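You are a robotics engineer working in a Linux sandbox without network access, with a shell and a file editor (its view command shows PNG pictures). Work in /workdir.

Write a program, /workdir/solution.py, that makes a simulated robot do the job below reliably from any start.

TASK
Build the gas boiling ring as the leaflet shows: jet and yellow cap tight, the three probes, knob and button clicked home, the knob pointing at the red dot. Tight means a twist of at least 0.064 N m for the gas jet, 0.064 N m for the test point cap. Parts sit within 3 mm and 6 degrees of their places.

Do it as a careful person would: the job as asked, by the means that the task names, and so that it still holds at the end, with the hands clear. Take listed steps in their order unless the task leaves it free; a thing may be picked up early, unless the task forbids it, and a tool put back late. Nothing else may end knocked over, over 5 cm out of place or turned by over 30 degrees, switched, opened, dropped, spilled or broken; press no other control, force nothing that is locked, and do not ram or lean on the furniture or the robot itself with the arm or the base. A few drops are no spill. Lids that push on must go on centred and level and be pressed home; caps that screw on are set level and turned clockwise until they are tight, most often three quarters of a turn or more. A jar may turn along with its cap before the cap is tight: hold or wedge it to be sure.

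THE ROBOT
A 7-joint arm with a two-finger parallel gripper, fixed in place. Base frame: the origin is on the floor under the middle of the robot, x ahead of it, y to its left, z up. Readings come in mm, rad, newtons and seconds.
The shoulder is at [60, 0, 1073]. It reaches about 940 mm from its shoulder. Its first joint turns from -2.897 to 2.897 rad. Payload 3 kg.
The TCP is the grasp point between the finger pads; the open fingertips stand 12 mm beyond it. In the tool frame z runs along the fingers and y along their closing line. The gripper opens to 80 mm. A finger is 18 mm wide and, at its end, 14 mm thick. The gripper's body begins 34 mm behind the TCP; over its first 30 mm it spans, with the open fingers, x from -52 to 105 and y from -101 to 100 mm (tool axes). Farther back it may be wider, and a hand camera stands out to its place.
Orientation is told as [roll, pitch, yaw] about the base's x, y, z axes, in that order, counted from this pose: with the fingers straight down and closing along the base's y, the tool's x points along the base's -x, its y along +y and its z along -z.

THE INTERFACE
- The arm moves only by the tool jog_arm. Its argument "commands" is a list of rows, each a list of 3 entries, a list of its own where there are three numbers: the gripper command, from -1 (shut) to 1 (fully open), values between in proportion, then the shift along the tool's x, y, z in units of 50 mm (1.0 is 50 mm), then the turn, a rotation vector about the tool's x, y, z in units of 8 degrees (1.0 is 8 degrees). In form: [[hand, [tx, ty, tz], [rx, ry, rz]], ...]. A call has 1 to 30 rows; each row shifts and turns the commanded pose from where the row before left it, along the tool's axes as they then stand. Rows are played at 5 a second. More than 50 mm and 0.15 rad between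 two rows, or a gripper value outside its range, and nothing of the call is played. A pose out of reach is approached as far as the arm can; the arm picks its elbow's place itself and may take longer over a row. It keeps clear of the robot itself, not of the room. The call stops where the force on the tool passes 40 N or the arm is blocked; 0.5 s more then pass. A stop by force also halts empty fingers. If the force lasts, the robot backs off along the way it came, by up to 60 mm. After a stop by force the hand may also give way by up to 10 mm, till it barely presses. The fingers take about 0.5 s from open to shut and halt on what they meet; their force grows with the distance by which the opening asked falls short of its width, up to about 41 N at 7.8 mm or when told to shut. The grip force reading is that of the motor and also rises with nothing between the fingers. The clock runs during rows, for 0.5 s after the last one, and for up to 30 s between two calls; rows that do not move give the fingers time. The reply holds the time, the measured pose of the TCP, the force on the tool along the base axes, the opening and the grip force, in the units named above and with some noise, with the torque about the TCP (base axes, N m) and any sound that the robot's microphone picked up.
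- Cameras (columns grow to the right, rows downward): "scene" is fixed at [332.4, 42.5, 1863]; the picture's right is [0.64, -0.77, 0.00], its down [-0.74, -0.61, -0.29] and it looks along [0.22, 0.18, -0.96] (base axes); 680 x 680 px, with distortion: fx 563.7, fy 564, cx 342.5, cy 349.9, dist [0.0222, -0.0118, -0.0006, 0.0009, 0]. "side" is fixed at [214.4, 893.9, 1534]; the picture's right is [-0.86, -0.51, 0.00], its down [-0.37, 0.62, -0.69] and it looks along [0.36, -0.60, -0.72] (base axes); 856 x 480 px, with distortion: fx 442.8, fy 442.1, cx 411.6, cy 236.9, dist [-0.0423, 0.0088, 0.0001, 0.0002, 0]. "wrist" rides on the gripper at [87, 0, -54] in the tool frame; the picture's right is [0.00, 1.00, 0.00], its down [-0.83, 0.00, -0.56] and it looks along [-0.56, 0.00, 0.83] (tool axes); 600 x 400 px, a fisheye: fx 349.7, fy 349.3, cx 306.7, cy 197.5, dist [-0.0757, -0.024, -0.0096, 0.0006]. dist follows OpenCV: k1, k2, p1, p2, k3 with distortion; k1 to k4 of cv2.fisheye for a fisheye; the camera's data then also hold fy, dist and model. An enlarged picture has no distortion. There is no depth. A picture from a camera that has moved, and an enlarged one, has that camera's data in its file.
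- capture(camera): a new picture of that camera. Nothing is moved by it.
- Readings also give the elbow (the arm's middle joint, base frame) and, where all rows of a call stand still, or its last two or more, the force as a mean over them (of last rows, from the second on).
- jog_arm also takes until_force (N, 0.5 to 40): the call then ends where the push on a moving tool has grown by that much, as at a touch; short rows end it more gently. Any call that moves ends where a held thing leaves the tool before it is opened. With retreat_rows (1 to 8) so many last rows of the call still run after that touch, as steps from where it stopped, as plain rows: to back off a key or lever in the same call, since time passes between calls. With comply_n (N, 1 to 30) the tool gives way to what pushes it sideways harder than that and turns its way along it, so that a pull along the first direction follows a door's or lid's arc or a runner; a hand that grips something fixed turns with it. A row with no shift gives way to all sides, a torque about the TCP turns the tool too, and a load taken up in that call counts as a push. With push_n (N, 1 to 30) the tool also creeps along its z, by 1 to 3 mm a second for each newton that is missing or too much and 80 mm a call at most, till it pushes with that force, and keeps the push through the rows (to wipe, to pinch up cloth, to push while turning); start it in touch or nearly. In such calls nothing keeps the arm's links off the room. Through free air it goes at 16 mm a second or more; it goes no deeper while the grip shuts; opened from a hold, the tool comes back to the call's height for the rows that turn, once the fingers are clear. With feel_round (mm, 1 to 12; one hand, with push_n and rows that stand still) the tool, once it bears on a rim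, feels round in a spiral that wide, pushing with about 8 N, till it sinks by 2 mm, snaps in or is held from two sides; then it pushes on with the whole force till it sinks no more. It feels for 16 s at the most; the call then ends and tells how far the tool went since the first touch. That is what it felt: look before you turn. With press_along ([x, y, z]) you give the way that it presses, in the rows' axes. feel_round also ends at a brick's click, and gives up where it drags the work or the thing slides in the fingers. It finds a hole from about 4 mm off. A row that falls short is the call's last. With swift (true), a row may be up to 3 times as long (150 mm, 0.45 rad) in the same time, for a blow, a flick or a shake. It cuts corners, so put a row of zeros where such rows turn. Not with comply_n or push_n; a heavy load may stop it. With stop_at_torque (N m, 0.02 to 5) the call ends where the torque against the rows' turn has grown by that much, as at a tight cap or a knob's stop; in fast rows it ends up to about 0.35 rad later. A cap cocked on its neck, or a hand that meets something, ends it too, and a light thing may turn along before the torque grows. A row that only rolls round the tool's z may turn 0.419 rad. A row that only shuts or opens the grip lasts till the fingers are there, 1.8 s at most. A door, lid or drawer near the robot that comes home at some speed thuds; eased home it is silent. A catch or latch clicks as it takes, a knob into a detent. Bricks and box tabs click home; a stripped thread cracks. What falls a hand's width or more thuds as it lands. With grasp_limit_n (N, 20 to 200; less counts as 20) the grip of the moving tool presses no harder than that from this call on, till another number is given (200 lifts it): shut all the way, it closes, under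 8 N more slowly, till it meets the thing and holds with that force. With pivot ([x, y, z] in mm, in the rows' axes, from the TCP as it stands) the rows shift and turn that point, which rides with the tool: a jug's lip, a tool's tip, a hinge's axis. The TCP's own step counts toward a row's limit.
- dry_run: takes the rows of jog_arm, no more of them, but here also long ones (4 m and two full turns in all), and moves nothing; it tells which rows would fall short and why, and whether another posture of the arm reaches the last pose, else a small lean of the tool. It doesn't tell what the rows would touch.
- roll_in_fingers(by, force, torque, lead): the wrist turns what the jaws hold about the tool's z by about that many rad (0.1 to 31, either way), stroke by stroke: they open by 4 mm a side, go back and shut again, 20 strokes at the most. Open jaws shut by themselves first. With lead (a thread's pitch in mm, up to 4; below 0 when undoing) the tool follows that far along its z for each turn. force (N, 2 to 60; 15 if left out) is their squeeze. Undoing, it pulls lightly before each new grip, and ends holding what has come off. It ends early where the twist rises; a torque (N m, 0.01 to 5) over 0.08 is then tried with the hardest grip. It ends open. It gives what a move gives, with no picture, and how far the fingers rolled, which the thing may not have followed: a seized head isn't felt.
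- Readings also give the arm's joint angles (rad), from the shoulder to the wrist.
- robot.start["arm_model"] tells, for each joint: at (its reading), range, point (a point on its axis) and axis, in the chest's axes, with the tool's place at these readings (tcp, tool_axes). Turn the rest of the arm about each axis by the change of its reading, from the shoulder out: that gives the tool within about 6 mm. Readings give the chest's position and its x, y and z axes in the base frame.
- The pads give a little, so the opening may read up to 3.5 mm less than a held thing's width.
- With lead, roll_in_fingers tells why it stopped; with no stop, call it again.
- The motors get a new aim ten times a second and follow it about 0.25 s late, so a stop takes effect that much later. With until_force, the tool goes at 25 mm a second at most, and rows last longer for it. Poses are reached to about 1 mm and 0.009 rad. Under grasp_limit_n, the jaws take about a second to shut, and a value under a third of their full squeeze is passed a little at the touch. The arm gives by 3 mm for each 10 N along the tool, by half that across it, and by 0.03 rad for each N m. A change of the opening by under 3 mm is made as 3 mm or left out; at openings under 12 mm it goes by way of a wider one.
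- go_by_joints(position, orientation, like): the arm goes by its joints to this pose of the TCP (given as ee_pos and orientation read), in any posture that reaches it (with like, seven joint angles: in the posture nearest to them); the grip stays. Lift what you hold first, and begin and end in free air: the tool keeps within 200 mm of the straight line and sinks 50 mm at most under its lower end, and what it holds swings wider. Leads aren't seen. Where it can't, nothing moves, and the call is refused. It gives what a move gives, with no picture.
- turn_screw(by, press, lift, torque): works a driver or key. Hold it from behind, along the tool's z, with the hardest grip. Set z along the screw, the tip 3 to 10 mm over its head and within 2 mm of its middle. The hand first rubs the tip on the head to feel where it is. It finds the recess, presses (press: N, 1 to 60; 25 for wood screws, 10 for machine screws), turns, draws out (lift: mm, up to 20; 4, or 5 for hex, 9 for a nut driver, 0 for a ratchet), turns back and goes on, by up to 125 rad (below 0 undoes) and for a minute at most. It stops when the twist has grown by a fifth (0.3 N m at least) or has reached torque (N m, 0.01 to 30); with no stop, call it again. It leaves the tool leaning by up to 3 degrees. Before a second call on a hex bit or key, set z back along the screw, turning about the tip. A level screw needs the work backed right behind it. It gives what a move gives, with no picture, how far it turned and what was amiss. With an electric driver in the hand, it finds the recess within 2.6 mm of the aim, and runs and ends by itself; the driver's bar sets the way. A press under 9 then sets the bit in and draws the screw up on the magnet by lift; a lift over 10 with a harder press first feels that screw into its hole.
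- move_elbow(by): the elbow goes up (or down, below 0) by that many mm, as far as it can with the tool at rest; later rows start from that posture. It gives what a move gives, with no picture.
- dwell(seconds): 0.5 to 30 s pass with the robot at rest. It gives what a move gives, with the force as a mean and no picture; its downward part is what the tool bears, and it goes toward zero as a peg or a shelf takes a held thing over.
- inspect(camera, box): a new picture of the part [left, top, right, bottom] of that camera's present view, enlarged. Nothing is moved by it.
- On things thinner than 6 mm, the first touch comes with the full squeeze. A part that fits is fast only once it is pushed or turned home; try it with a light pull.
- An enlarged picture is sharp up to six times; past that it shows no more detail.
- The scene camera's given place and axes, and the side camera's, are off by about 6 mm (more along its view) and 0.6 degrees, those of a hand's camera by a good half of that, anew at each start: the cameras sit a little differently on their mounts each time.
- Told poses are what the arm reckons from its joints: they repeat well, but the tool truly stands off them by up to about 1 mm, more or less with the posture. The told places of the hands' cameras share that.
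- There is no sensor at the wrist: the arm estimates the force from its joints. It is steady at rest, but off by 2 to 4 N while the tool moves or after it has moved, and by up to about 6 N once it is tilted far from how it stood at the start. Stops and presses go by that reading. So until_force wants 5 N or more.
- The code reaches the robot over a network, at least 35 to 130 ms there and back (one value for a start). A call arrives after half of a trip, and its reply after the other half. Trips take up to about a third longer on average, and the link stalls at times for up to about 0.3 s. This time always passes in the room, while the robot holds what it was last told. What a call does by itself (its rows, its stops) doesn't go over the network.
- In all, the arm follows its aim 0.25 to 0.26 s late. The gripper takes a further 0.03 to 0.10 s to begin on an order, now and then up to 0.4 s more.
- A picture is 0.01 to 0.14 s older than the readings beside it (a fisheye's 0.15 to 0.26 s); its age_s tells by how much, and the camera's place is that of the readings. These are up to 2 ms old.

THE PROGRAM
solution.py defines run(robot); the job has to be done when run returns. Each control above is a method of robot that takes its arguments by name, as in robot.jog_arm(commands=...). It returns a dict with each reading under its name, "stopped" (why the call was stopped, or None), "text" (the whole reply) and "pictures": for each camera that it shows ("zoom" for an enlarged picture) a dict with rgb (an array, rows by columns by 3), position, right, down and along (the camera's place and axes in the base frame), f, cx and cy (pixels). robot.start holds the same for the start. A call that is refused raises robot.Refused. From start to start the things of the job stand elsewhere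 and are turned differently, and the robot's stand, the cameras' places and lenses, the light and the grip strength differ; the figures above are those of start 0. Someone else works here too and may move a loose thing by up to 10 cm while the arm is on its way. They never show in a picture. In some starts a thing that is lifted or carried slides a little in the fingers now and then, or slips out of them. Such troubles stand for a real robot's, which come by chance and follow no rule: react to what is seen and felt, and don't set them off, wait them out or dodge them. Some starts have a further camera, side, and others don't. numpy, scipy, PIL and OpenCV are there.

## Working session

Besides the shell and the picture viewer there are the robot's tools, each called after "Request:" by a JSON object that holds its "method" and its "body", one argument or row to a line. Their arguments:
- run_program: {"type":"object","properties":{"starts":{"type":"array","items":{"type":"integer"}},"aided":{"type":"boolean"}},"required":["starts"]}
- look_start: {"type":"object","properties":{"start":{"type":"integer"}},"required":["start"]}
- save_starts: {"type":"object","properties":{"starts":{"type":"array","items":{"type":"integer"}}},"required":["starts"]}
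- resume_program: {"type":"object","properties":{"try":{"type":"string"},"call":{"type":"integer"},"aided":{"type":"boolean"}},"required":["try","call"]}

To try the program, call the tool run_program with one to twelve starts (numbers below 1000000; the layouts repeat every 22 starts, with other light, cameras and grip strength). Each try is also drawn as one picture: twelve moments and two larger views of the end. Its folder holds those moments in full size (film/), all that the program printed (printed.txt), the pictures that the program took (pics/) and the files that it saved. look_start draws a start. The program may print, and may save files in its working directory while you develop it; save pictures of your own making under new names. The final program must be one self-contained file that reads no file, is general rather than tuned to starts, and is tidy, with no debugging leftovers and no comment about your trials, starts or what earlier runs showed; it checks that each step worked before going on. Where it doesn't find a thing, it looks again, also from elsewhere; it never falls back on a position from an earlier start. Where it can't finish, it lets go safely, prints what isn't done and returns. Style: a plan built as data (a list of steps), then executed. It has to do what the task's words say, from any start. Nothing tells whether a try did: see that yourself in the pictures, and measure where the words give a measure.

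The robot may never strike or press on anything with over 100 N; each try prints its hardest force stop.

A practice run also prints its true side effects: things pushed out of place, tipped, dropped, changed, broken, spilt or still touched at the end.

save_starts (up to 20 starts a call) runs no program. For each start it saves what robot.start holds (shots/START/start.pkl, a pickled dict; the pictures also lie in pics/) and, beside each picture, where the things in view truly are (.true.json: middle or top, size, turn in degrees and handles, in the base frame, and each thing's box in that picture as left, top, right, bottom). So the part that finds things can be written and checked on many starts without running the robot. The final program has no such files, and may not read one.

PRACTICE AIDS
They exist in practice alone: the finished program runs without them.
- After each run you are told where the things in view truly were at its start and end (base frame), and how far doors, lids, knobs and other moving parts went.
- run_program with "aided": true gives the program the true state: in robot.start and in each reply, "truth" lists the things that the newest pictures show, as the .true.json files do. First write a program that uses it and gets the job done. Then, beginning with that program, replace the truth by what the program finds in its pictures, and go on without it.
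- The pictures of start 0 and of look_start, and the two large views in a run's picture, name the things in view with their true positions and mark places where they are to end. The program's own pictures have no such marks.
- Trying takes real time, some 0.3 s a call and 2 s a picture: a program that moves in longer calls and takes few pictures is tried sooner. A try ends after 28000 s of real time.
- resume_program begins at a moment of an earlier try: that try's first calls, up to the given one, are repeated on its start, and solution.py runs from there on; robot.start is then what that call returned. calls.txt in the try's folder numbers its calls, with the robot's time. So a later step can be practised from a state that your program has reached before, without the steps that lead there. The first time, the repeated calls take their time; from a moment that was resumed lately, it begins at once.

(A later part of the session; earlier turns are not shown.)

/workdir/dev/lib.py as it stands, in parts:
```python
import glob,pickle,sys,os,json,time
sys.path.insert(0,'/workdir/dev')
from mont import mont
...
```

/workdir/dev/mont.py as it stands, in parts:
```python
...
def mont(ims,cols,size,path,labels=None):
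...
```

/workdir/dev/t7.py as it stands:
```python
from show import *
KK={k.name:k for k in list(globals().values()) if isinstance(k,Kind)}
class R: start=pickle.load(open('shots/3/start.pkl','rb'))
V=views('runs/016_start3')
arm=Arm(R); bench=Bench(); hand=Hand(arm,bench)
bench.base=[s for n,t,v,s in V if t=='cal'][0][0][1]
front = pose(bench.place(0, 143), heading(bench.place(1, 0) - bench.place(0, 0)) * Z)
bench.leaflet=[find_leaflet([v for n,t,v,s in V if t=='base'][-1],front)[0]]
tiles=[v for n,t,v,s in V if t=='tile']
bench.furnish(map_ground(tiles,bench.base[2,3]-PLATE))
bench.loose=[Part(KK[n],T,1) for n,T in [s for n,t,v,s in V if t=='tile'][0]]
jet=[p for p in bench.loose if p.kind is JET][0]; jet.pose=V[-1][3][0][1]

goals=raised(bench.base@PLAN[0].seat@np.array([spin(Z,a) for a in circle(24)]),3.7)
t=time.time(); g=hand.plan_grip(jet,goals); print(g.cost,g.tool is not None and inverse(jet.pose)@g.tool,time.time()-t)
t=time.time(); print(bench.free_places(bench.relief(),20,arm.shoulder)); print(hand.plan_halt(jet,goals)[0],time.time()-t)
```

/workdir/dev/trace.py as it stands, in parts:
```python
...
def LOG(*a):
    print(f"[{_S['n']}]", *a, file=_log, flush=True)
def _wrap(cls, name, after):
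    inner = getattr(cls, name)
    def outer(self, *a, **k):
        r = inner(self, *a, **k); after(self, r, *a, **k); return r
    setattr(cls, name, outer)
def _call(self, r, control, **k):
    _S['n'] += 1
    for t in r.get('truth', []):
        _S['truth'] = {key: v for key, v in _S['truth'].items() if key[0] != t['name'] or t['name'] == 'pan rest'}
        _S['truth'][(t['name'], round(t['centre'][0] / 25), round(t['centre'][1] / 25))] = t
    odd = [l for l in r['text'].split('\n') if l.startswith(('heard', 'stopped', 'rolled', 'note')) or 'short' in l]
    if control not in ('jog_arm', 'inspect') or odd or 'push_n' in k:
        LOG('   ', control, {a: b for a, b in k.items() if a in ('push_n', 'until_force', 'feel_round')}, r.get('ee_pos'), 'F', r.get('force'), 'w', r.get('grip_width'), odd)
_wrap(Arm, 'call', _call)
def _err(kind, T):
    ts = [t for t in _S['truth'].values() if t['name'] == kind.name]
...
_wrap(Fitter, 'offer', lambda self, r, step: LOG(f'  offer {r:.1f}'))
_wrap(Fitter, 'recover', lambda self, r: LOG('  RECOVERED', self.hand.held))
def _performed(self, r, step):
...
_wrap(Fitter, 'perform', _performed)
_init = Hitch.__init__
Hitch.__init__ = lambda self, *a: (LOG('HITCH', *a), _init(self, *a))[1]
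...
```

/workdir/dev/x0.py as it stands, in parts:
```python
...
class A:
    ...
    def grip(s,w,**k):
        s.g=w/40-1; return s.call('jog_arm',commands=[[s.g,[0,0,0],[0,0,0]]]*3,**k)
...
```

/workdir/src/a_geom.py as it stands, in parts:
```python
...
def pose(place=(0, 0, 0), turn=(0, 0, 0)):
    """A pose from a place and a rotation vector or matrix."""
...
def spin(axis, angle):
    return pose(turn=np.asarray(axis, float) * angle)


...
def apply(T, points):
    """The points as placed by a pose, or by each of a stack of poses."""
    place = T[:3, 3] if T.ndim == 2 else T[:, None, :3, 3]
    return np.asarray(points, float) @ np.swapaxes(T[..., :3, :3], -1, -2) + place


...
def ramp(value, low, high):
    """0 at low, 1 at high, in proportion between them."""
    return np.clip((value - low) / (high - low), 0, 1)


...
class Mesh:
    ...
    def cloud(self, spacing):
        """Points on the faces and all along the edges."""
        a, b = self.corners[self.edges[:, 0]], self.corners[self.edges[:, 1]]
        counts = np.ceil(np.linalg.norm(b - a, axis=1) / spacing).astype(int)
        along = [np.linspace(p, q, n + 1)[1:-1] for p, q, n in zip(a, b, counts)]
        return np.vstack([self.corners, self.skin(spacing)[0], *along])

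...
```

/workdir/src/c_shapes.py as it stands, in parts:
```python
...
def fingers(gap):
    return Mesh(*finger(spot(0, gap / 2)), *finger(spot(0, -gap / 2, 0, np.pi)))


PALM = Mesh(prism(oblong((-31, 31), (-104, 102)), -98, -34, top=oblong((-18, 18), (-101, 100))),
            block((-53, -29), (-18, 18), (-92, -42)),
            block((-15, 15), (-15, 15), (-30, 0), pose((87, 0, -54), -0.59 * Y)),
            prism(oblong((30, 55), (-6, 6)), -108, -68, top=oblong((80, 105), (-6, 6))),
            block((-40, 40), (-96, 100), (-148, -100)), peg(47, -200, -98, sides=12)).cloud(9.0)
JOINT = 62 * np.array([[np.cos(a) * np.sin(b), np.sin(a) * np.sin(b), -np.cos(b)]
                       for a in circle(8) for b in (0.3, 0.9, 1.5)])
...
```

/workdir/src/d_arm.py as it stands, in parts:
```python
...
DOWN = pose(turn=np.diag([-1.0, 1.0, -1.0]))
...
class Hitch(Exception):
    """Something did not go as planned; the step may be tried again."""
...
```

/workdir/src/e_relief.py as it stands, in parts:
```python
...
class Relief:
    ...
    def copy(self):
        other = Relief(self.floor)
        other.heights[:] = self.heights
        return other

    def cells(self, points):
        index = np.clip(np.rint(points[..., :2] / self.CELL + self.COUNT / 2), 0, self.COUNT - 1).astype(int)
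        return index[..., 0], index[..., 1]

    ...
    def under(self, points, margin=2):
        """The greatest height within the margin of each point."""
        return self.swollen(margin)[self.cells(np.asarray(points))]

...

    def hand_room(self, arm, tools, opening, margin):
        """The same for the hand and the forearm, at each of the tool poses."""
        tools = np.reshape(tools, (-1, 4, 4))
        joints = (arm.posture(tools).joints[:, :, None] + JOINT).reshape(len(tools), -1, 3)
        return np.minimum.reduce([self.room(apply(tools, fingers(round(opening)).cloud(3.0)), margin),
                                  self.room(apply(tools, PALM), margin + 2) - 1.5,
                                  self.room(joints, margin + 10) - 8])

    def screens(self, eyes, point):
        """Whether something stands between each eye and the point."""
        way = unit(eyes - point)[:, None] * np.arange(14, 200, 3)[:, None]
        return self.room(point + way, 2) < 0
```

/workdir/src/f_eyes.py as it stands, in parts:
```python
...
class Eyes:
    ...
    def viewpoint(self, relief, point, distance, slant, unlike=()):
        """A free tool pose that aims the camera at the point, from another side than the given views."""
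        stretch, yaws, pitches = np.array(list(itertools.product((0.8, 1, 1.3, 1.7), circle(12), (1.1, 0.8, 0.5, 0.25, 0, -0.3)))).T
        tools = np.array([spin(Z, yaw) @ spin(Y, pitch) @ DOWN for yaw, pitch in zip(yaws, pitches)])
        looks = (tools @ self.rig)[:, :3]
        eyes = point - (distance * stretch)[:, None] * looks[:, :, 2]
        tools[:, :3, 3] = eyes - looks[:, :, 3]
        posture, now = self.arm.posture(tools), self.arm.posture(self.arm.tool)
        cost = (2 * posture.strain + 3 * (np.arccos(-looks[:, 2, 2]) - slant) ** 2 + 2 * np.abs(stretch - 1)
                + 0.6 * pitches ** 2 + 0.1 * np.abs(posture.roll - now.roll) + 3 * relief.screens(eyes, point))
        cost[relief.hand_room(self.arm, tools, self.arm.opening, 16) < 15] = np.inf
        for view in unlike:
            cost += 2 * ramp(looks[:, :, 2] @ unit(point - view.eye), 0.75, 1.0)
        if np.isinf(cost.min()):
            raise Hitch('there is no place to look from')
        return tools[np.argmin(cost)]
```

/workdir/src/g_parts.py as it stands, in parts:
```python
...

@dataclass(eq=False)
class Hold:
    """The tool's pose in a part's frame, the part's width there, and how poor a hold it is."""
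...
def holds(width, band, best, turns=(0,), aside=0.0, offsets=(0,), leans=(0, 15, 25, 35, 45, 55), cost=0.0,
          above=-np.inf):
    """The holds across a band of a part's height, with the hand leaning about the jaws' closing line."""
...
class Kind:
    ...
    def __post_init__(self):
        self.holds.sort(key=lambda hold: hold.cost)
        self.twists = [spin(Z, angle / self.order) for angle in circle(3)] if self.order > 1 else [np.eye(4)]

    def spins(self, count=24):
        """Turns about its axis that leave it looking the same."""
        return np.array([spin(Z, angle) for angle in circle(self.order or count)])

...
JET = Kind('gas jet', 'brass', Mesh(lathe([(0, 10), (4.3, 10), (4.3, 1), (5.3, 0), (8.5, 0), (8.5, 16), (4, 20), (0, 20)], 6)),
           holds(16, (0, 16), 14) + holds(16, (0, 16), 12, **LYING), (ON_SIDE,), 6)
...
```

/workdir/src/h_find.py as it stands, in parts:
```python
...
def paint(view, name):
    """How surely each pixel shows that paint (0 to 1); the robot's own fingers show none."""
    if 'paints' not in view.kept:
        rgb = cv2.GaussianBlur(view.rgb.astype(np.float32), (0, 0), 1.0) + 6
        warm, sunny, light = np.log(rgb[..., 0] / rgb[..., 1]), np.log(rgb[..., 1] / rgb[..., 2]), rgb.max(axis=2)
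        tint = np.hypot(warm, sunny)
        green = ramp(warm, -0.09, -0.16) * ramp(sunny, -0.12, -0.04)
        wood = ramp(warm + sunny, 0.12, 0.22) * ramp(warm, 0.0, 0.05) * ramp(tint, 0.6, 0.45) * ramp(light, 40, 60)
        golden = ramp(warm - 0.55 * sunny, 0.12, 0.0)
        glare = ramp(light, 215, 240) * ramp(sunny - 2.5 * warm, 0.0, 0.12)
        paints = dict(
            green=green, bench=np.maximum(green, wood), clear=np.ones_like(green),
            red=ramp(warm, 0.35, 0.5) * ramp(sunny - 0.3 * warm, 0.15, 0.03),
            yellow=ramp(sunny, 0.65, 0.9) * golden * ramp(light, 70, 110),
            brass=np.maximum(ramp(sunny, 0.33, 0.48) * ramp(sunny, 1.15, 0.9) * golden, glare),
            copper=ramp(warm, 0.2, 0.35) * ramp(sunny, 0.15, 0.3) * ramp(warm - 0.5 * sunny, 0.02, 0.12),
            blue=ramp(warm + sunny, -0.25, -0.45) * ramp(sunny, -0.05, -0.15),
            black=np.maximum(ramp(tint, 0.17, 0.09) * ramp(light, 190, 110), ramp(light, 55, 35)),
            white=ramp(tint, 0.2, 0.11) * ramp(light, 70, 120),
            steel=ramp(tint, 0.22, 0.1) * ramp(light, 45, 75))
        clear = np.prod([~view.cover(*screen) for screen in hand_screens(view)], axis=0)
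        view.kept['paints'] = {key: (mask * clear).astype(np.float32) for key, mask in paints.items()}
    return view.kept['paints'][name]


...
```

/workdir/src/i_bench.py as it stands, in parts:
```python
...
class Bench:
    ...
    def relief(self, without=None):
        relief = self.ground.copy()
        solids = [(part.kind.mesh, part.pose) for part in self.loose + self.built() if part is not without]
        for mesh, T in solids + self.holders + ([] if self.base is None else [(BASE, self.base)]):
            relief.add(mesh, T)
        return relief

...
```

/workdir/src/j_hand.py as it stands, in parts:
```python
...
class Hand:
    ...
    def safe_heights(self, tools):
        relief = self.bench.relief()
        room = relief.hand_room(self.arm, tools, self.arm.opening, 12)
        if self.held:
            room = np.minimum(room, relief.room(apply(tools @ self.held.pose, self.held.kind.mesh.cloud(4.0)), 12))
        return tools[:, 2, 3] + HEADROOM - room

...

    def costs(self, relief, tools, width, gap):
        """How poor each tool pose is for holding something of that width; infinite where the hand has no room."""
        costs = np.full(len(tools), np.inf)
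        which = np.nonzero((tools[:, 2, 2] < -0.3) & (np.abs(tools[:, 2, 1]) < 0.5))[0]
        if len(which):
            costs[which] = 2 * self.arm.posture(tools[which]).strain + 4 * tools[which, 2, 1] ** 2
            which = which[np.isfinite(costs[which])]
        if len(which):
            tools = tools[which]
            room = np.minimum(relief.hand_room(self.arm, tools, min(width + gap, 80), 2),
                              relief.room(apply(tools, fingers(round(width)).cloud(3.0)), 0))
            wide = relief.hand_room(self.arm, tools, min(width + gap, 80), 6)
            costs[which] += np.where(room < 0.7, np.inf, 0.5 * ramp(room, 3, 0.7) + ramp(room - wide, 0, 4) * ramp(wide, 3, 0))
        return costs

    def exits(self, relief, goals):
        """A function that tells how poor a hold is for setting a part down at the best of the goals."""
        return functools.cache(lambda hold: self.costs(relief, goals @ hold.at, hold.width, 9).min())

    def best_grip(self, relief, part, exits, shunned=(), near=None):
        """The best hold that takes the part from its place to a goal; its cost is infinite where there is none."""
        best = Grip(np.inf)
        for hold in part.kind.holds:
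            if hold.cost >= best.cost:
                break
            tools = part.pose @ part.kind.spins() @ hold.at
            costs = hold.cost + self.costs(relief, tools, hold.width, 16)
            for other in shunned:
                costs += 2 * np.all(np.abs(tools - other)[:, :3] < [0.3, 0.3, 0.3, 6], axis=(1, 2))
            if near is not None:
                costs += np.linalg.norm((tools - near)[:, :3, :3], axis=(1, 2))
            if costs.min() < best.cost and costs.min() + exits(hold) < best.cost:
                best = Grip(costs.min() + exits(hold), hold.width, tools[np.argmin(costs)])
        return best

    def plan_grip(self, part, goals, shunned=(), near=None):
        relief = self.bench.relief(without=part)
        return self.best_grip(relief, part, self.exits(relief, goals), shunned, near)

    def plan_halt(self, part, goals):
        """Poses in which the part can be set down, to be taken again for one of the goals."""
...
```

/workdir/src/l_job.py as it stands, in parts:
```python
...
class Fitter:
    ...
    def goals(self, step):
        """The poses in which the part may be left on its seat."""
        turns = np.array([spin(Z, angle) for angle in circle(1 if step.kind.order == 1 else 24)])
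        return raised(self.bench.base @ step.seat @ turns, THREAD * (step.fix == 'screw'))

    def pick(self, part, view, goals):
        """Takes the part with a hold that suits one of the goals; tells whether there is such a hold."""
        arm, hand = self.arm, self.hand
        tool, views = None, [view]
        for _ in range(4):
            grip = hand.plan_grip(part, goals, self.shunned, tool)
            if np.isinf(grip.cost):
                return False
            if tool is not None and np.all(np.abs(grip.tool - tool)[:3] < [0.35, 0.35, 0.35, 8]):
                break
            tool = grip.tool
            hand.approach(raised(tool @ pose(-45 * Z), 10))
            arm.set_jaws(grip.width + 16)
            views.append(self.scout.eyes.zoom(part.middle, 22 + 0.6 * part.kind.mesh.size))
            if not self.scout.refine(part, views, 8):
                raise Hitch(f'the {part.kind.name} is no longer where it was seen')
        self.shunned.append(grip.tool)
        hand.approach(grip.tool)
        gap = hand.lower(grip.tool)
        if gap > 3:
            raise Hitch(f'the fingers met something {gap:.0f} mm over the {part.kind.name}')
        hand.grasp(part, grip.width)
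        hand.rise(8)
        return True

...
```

View /workdir/v/a.png

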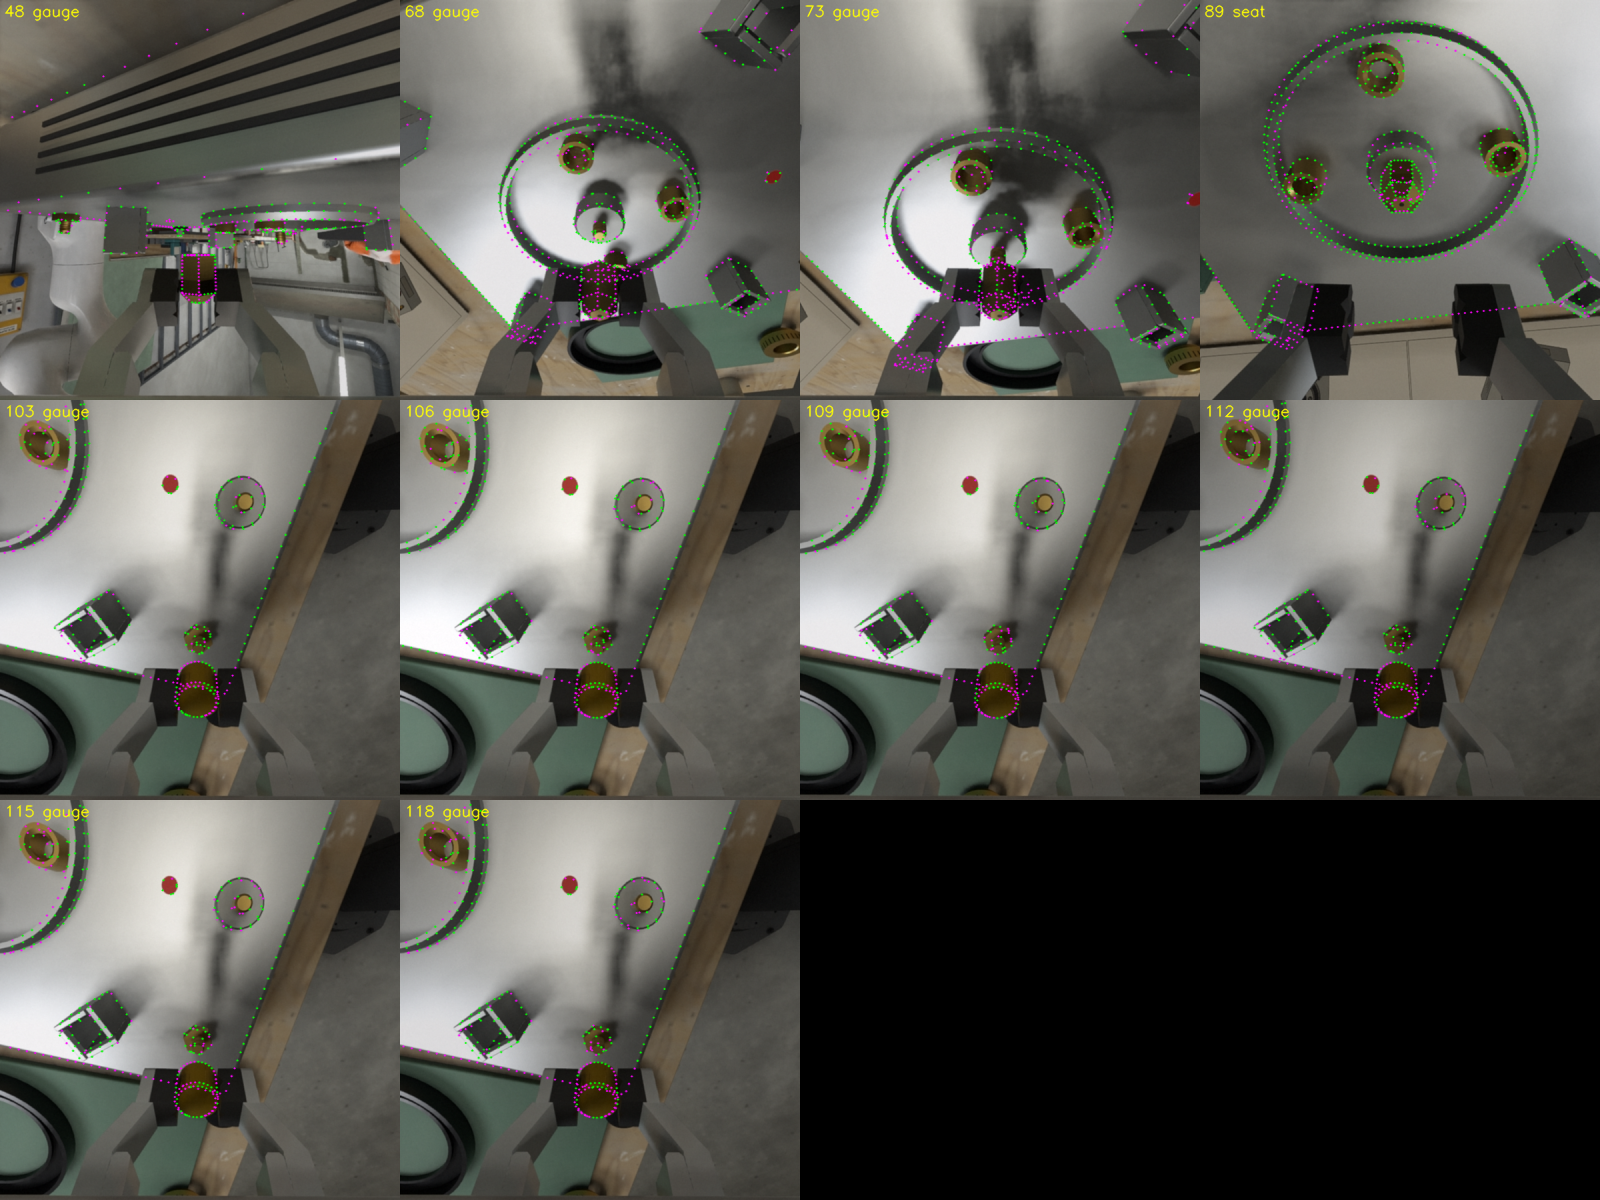

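```bash
cd /workdir && python - <<'E'
def sub(path,a,b):
    s=open(path).read(); assert s.count(a)==1,(path,a,s.count(a)); open(path,'w').write(s.replace(a,b))
sub('src/h_find.py','golden * ramp(light, 70, 110)','golden * ramp(light, 35, 55)')
sub('dev/trace.py',"LOG('  RECOVERED', self.hand.held)","LOG('  RECOVERED', bool(self.hand.held))")
E
cat >> dev/t7.py <<'E'
E
python - <<'E'
import sys; sys.path.insert(0,'/workdir/dev')
import os; os.chdir('/workdir')
s=open('dev/t7.py').read(); s=s[:s.index('goals=raised')].replace('016_start3','017_start3').replace("jet.pose=V[-1][3][0][1]","jet.pose=[s for n,t,v,s in V if n==36][0][0][1]")
exec(s)
print(len(PALM),len(fingers(32).cloud(3.0)),len(JET.holds))
tool=jet.pose@pose((-7,0,18))@spin(Y,np.radians(45))@DOWN
rel=bench.relief(without=jet)
for name,P in (('f',fingers(32).cloud(3.0)),('p',PALM)):
    W=apply(tool,P)
    for m in (0,2,4,8):
        r=W[:,2]-rel.under(W,m); print(name,m,r.min().round(1),P[r.argmin()],W[r.argmin()])
v=[v for n,t,v,s in V if n==36][0]
c=rel.cells(jet.middle); h=rel.heights[c[0]-60:c[0]+100,c[1]-60:c[1]+100].copy()
im=np.dstack([np.uint8(np.clip(np.sqrt(np.maximum(h-738,0))*25,0,255))]*3)
for P,col in ((PALM,(255,0,0)),(fingers(32).cloud(3.0),(0,255,0))):
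    W=apply(tool,P); W=W[W[:,2]<835]; i,j=rel.cells(W); i=i-c[0]+60;j=j-c[1]+60; ok=(i>=0)&(j>=0)&(i<160)&(j<160); im[i[ok],j[ok]]=col
import glob
F=sorted(glob.glob('runs/017_start3/film/*')); print(F)
mont([im,v.rgb]+[cv2.imread(f)[...,::-1] for f in F[3:5]],4,480,'v/a.png')
E
sed -n 33,46p runs/017_start3/calls.txt
```

```text
2744 1586 1907
f 0 -18.5 [-10.7  42.  -36. ] [ 568.26 -261.04  721.36]
f 2 -18.5 [-10.7  42.  -36. ] [ 568.26 -261.04  721.36]
f 4 -18.5 [-10.7  42.  -36. ] [ 568.26 -261.04  721.36]
f 8 -18.5 [-10.7  42.  -36. ] [ 568.26 -261.04  721.36]
p 0 -215.5 [ -40.7  -23.5 -200. ] [ 621.62 -363.31  584.32]
p 2 -215.7 [ -40.94  -19.59 -200.  ] [ 623.29 -359.77  584.15]
p 4 -217.0 [ -42.8   -15.67 -200.  ] [ 623.94 -355.69  582.82]
p 8 -218.5 [ -44.9    -7.83 -200.  ] [ 626.27 -348.07  581.32]
['runs/017_start3/film/00_0s.png', 'runs/017_start3/film/01_14s.png', 'runs/017_start3/film/02_27s.png', 'runs/017_start3/film/03_47s.png', 'runs/017_start3/film/04_87s.png', 'runs/017_start3/film/05_125s.png', 'runs/017_start3/film/06_142s.png', 'runs/017_start3/film/07_160s.png', 'runs/017_start3/film/08_180s.png', 'runs/017_start3/film/09_212s.png', 'runs/017_start3/film/10_306s.png', 'runs/017_start3/film/11_333s.png']
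33 96.6 s inspect
34 124.8 s jog_arm
35 126.2 s jog_arm
36 126.3 s inspect
37 134.1 s jog_arm
38 135.6 s jog_arm
39 137.0 s jog_arm
40 138.8 s jog_arm
41 140.9 s jog_arm
42 142.5 s jog_arm
43 143.9 s jog_arm
44 145.6 s jog_arm
45 152.4 s jog_arm
46 156.0 s jog_arm
```

View /workdir/v/a.png

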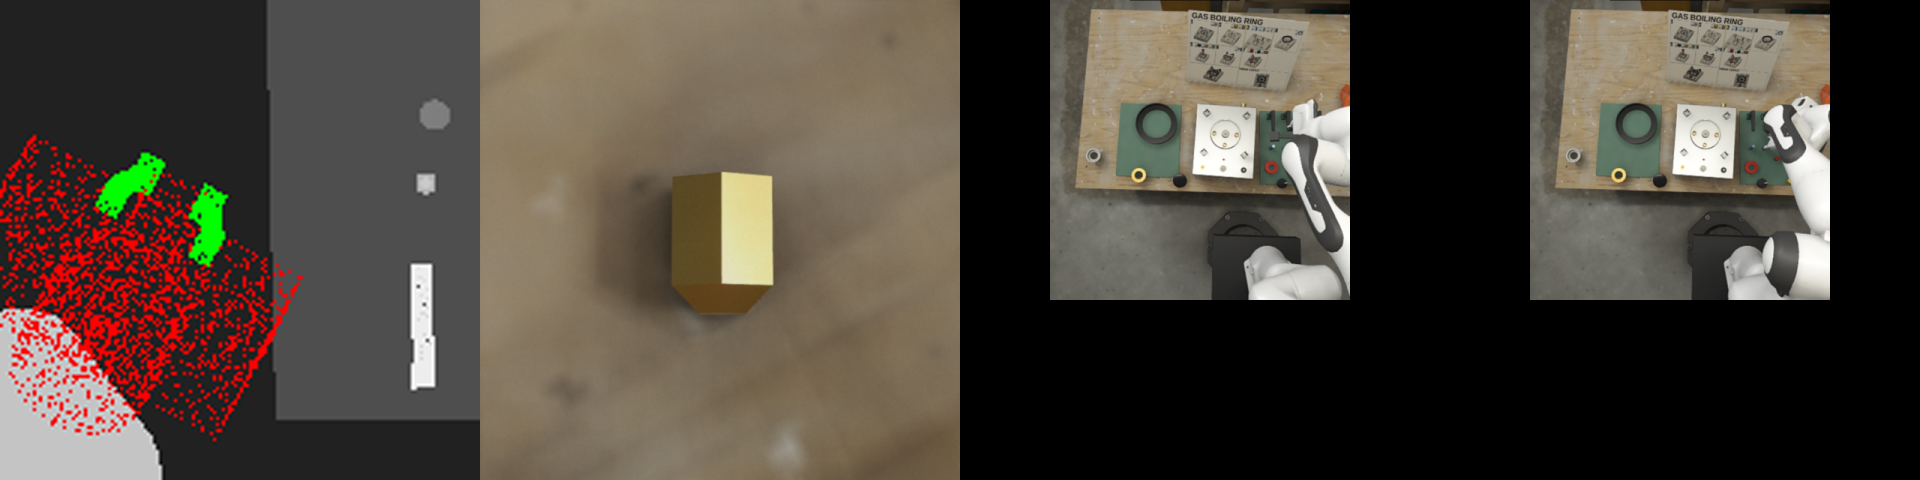

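```bash
cd /workdir && python - <<'E'
def sub(path,a,b):
    s=open(path).read(); assert s.count(a)==1,(path,a,s.count(a)); open(path,'w').write(s.replace(a,b))
p='src/e_relief.py'
s=open(p).read(); i=s.index('    def hand_room'); j=s.index('    def screens')
s=s[:i]+'''    def hand_room(self, tools, opening, margin, every=1):
        """The same for the hand at each of the tool poses, judged by every so many of its points."""
        return np.minimum(self.room(apply(tools, fingers(round(opening)).cloud(3.0)[::every]), margin),
                          self.room(apply(tools, PALM[::every]), margin + 2) - 1.5)

    def arm_room(self, posture, margin):
        """The same for the wrist and the forearm."""
        return self.room((posture.joints[:, :, None] + JOINT).reshape(len(posture.joints), -1, 3), margin + 10) - 8

'''+s[j:]
open(p,'w').write(s)
sub('src/f_eyes.py','''        cost[relief.hand_room(self.arm, tools, self.arm.opening, 16) < 15] = np.inf''','''        cost[np.minimum(relief.hand_room(tools, self.arm.opening, 16, 5), relief.arm_room(posture, 16)) < 15] = np.inf''')
p='src/j_hand.py'
sub(p,'''room = relief.hand_room(self.arm, tools, self.arm.opening, 12)''','''room = np.minimum(relief.hand_room(tools, self.arm.opening, 12), relief.arm_room(self.arm.posture(tools), 12))''')
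s=open(p).read(); i=s.index('    def costs'); j=s.index('    def plan_grip')
s=s[:i]+'''    def costs(self, relief, tools, width, gap):
        """How poor each tool pose is for holding something of that width; infinite where the hand has no room."""
        shape, tools, opening = tools.shape[:-2], tools.reshape(-1, 4, 4), min(width + gap, 80)
        costs = np.where((tools[:, 2, 2] < -0.3) & (np.abs(tools[:, 2, 1]) < 0.5), 4 * tools[:, 2, 1] ** 2, np.inf)

        def barred(room):
            return np.where(room < 0.7, np.inf, 0)

        def of_arm(tools):
            posture = self.arm.posture(tools)
            return 2 * posture.strain + barred(relief.arm_room(posture, 2))

        def of_hand(tools):
            room = np.minimum(relief.hand_room(tools, opening, 2), relief.room(apply(tools, fingers(round(width)).cloud(3.0)), 0))
            wide = relief.hand_room(tools, opening, 6, 2)
            return barred(room) + 0.5 * ramp(room, 3, 0.7) + ramp(room - wide, 0, 4) * ramp(wide, 3, 0)

        for stage in (lambda tools: barred(relief.hand_room(tools, opening, 2, 20)), of_arm, of_hand):
            left = np.isfinite(costs)
            if left.any():
                costs[left] += stage(tools[left])
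        return costs.reshape(shape)

    def exits(self, relief, goals):
        """A function that tells how poor a hold is for setting a part down at the best of the goals."""
        return functools.cache(lambda hold: self.costs(relief, goals @ hold.at, hold.width, 9).min())

    def best_grip(self, relief, part, exits, shunned=(), near=None):
        """The best hold that takes the part from its place to a goal; its cost is infinite where there is none."""
        best = Grip(np.inf)
        for batch in part.kind.batches:
            if batch[0].cost >= best.cost:
                continue
            tools = np.array([part.pose @ part.kind.spins() @ hold.at for hold in batch])
            costs = self.costs(relief, tools, batch[0].width, 16) + [[hold.cost] for hold in batch]
            for other in shunned:
                costs += 2 * alike(tools, other)
            if near is not None:
                costs += np.linalg.norm((tools - near)[..., :3, :3], axis=(-2, -1))
            for i in np.argsort(costs.min(axis=1)):
                if costs[i].min() < best.cost and costs[i].min() + exits(batch[i]) < best.cost:
                    best = Grip(costs[i].min() + exits(batch[i]), batch[i].width, tools[i, np.argmin(costs[i])])
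        return best

'''+s[j:]
s=s.replace('''@dataclass
class Grip:''','''def alike(tools, other):
    return np.all(np.abs(tools - other)[..., :3, :] < [0.35, 0.35, 0.35, 7], axis=(-2, -1))


@dataclass
class Grip:''')
open(p,'w').write(s)
sub('src/l_job.py','np.all(np.abs(grip.tool - tool)[:3] < [0.35, 0.35, 0.35, 8])','alike(grip.tool, tool)')
sub('src/g_parts.py','''        self.holds.sort(key=lambda hold: hold.cost)
''','''        self.batches = []
        for _, group in itertools.groupby(sorted(self.holds, key=lambda hold: (hold.width, hold.cost)), lambda hold: hold.width):
            group = list(group)
            self.batches += [group[first:first + 12] for first in range(0, len(group), 12)]
''')
sub('dev/trace.py','''    for t in r.get('truth', []):
''','''    for t in r.get('truth', []):
        old = [v for key, v in _S['truth'].items() if key[0] == t['name']]
        if old:
            o = min(old, key=lambda v: np.linalg.norm(np.subtract(v['centre'], t['centre'])))
            d = np.subtract(t['centre'], o['centre']); f = _S['fitter']
            if np.linalg.norm(d) > 1.5 and not (t['name'] == 'pan rest' and 50 < np.linalg.norm(d)) and not (f and f.hand.held and f.hand.held.kind.name == t['name']):
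                LOG('   MOVED', t['name'], d, 'tilt', o['tilt'], t['tilt'])
''')
sub('dev/trace.py',"_init = Hitch.__init__","_wrap(Fitter, '__init__', lambda self, r, *a: _S.update(fitter=self))\n_init = Hitch.__init__")
E
python dev/t7.py; python dev/build.py dev/trace.py
```

```text
inf False 0.6770758628845215
[array([429.01, 412.71, 747.88]), array([579.92,  90.72, 810.57]), array([ 506.72, -206.33,  747.88]), array([542.92, 272.54, 810.59]), array([658.83, 177.32, 810.56]), array([492.26, 484.98, 747.88])]
[[  1.     0.     0.   658.83]
 [  0.     1.     0.   177.32]
 [  0.     0.     1.   810.56]
 [  0.     0.     0.     1.  ]] 1.271674633026123
1734 lines
```

Request:
{"method": "run_program", "body": {
  "starts": [3],
  "aided": true
}}

```text
start 3: the program ran to its end; ended at 927 s after 449 calls; force stops 0; side effects: ring rest1 is still touched; picture: runs/018_start3/film.png
truly, at the start (base frame, mm): gas boiling ring middle [548.0, 182.0, 788.0], turned -93.0 degrees; spill ring middle [613.0, 466.0, 757.0], turned 118.0 degrees; burner body middle [467.0, 709.0, 762.0], turned -117.0 degrees; flame ring middle [394.0, 525.0, 757.0], turned -33.0 degrees; burner cap middle [378.0, 359.0, 752.0], turned 111.0 degrees; pan rest middle [622.0, -6.0, 787.0], turned 1.0 degrees; pan rest middle [623.0, -66.0, 787.0], turned 1.0 degrees; pan rest middle [624.0, -126.0, 787.0], turned 1.0 degrees; pan rest middle [625.0, -186.0, 787.0], turned 1.0 degrees; knob bezel middle [443.0, -13.0, 752.0], turned -89.0 degrees; gas jet middle [525.0, -287.0, 747.0], turned 63.0 degrees; igniter middle [524.0, -67.0, 774.0], turned -89.0 degrees; thermocouple middle [525.0, -122.0, 776.0], turned -89.0 degrees; pilot burner middle [523.0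, -12.0, 773.0], turned -89.0 degrees; gas knob middle [379.0, -56.0, 762.0], turned -171.0 degrees; spark button middle [482.0, -117.0, 756.0], turned 136.0 degrees
truly, at the end (base frame, mm): gas boiling ring middle [548.0, 182.0, 788.0], turned -92.0 degrees; spill ring middle [563.0, 180.0, 819.0], turned -180.0 degrees; burner body middle [562.0, 181.0, 832.0], turned -45.0 degrees; flame ring middle [563.0, 181.0, 856.0], turned 28.0 degrees; burner cap middle [563.0, 181.0, 868.0], turned -13.0 degrees; pan rest middle [507.0, 124.0, 1011.0], turned 177.0 degrees; pan rest middle [620.0, 233.0, 849.0], turned 43.0 degrees; pan rest middle [615.0, 124.0, 849.0], turned -47.0 degrees; pan rest middle [510.0, 238.0, 849.0], turned 133.0 degrees; knob bezel middle [442.0, -14.0, 752.0], turned -89.0 degrees; gas jet middle [563.0, 181.0, 832.0], turned -85.0 degrees; igniter middle [565.0, 225.0, 837.0], turned 178.0 degrees; thermocouple middle [519.0, 183.0, 839.0], turned -30.0 degrees; pilot burner middle [561.0, 137.0, 835.0], turned 157.0 degrees; gas knob middle [378.0, -56.0, 762.0], turned -171.0 degrees; spark button middle [481.0, -117.0, 756.0], turned 136.0 degrees
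thermocouple: the thermocouple stays 11.1 mm over its seat
thermocouple: the thermocouple stays 10.8 mm over its seat
pan rest 4: the arm does not reach the place
pan rest 4: the hand has no room to set the pan rest down
pan rest 4: the hand has no room to set the pan rest down
pan rest 4: the hand has no room to set the pan rest down
pan rest 4: the hand has no room to set the pan rest down
pan rest 4: the hand has no room to set the pan rest down
not done: pan rest 4
```

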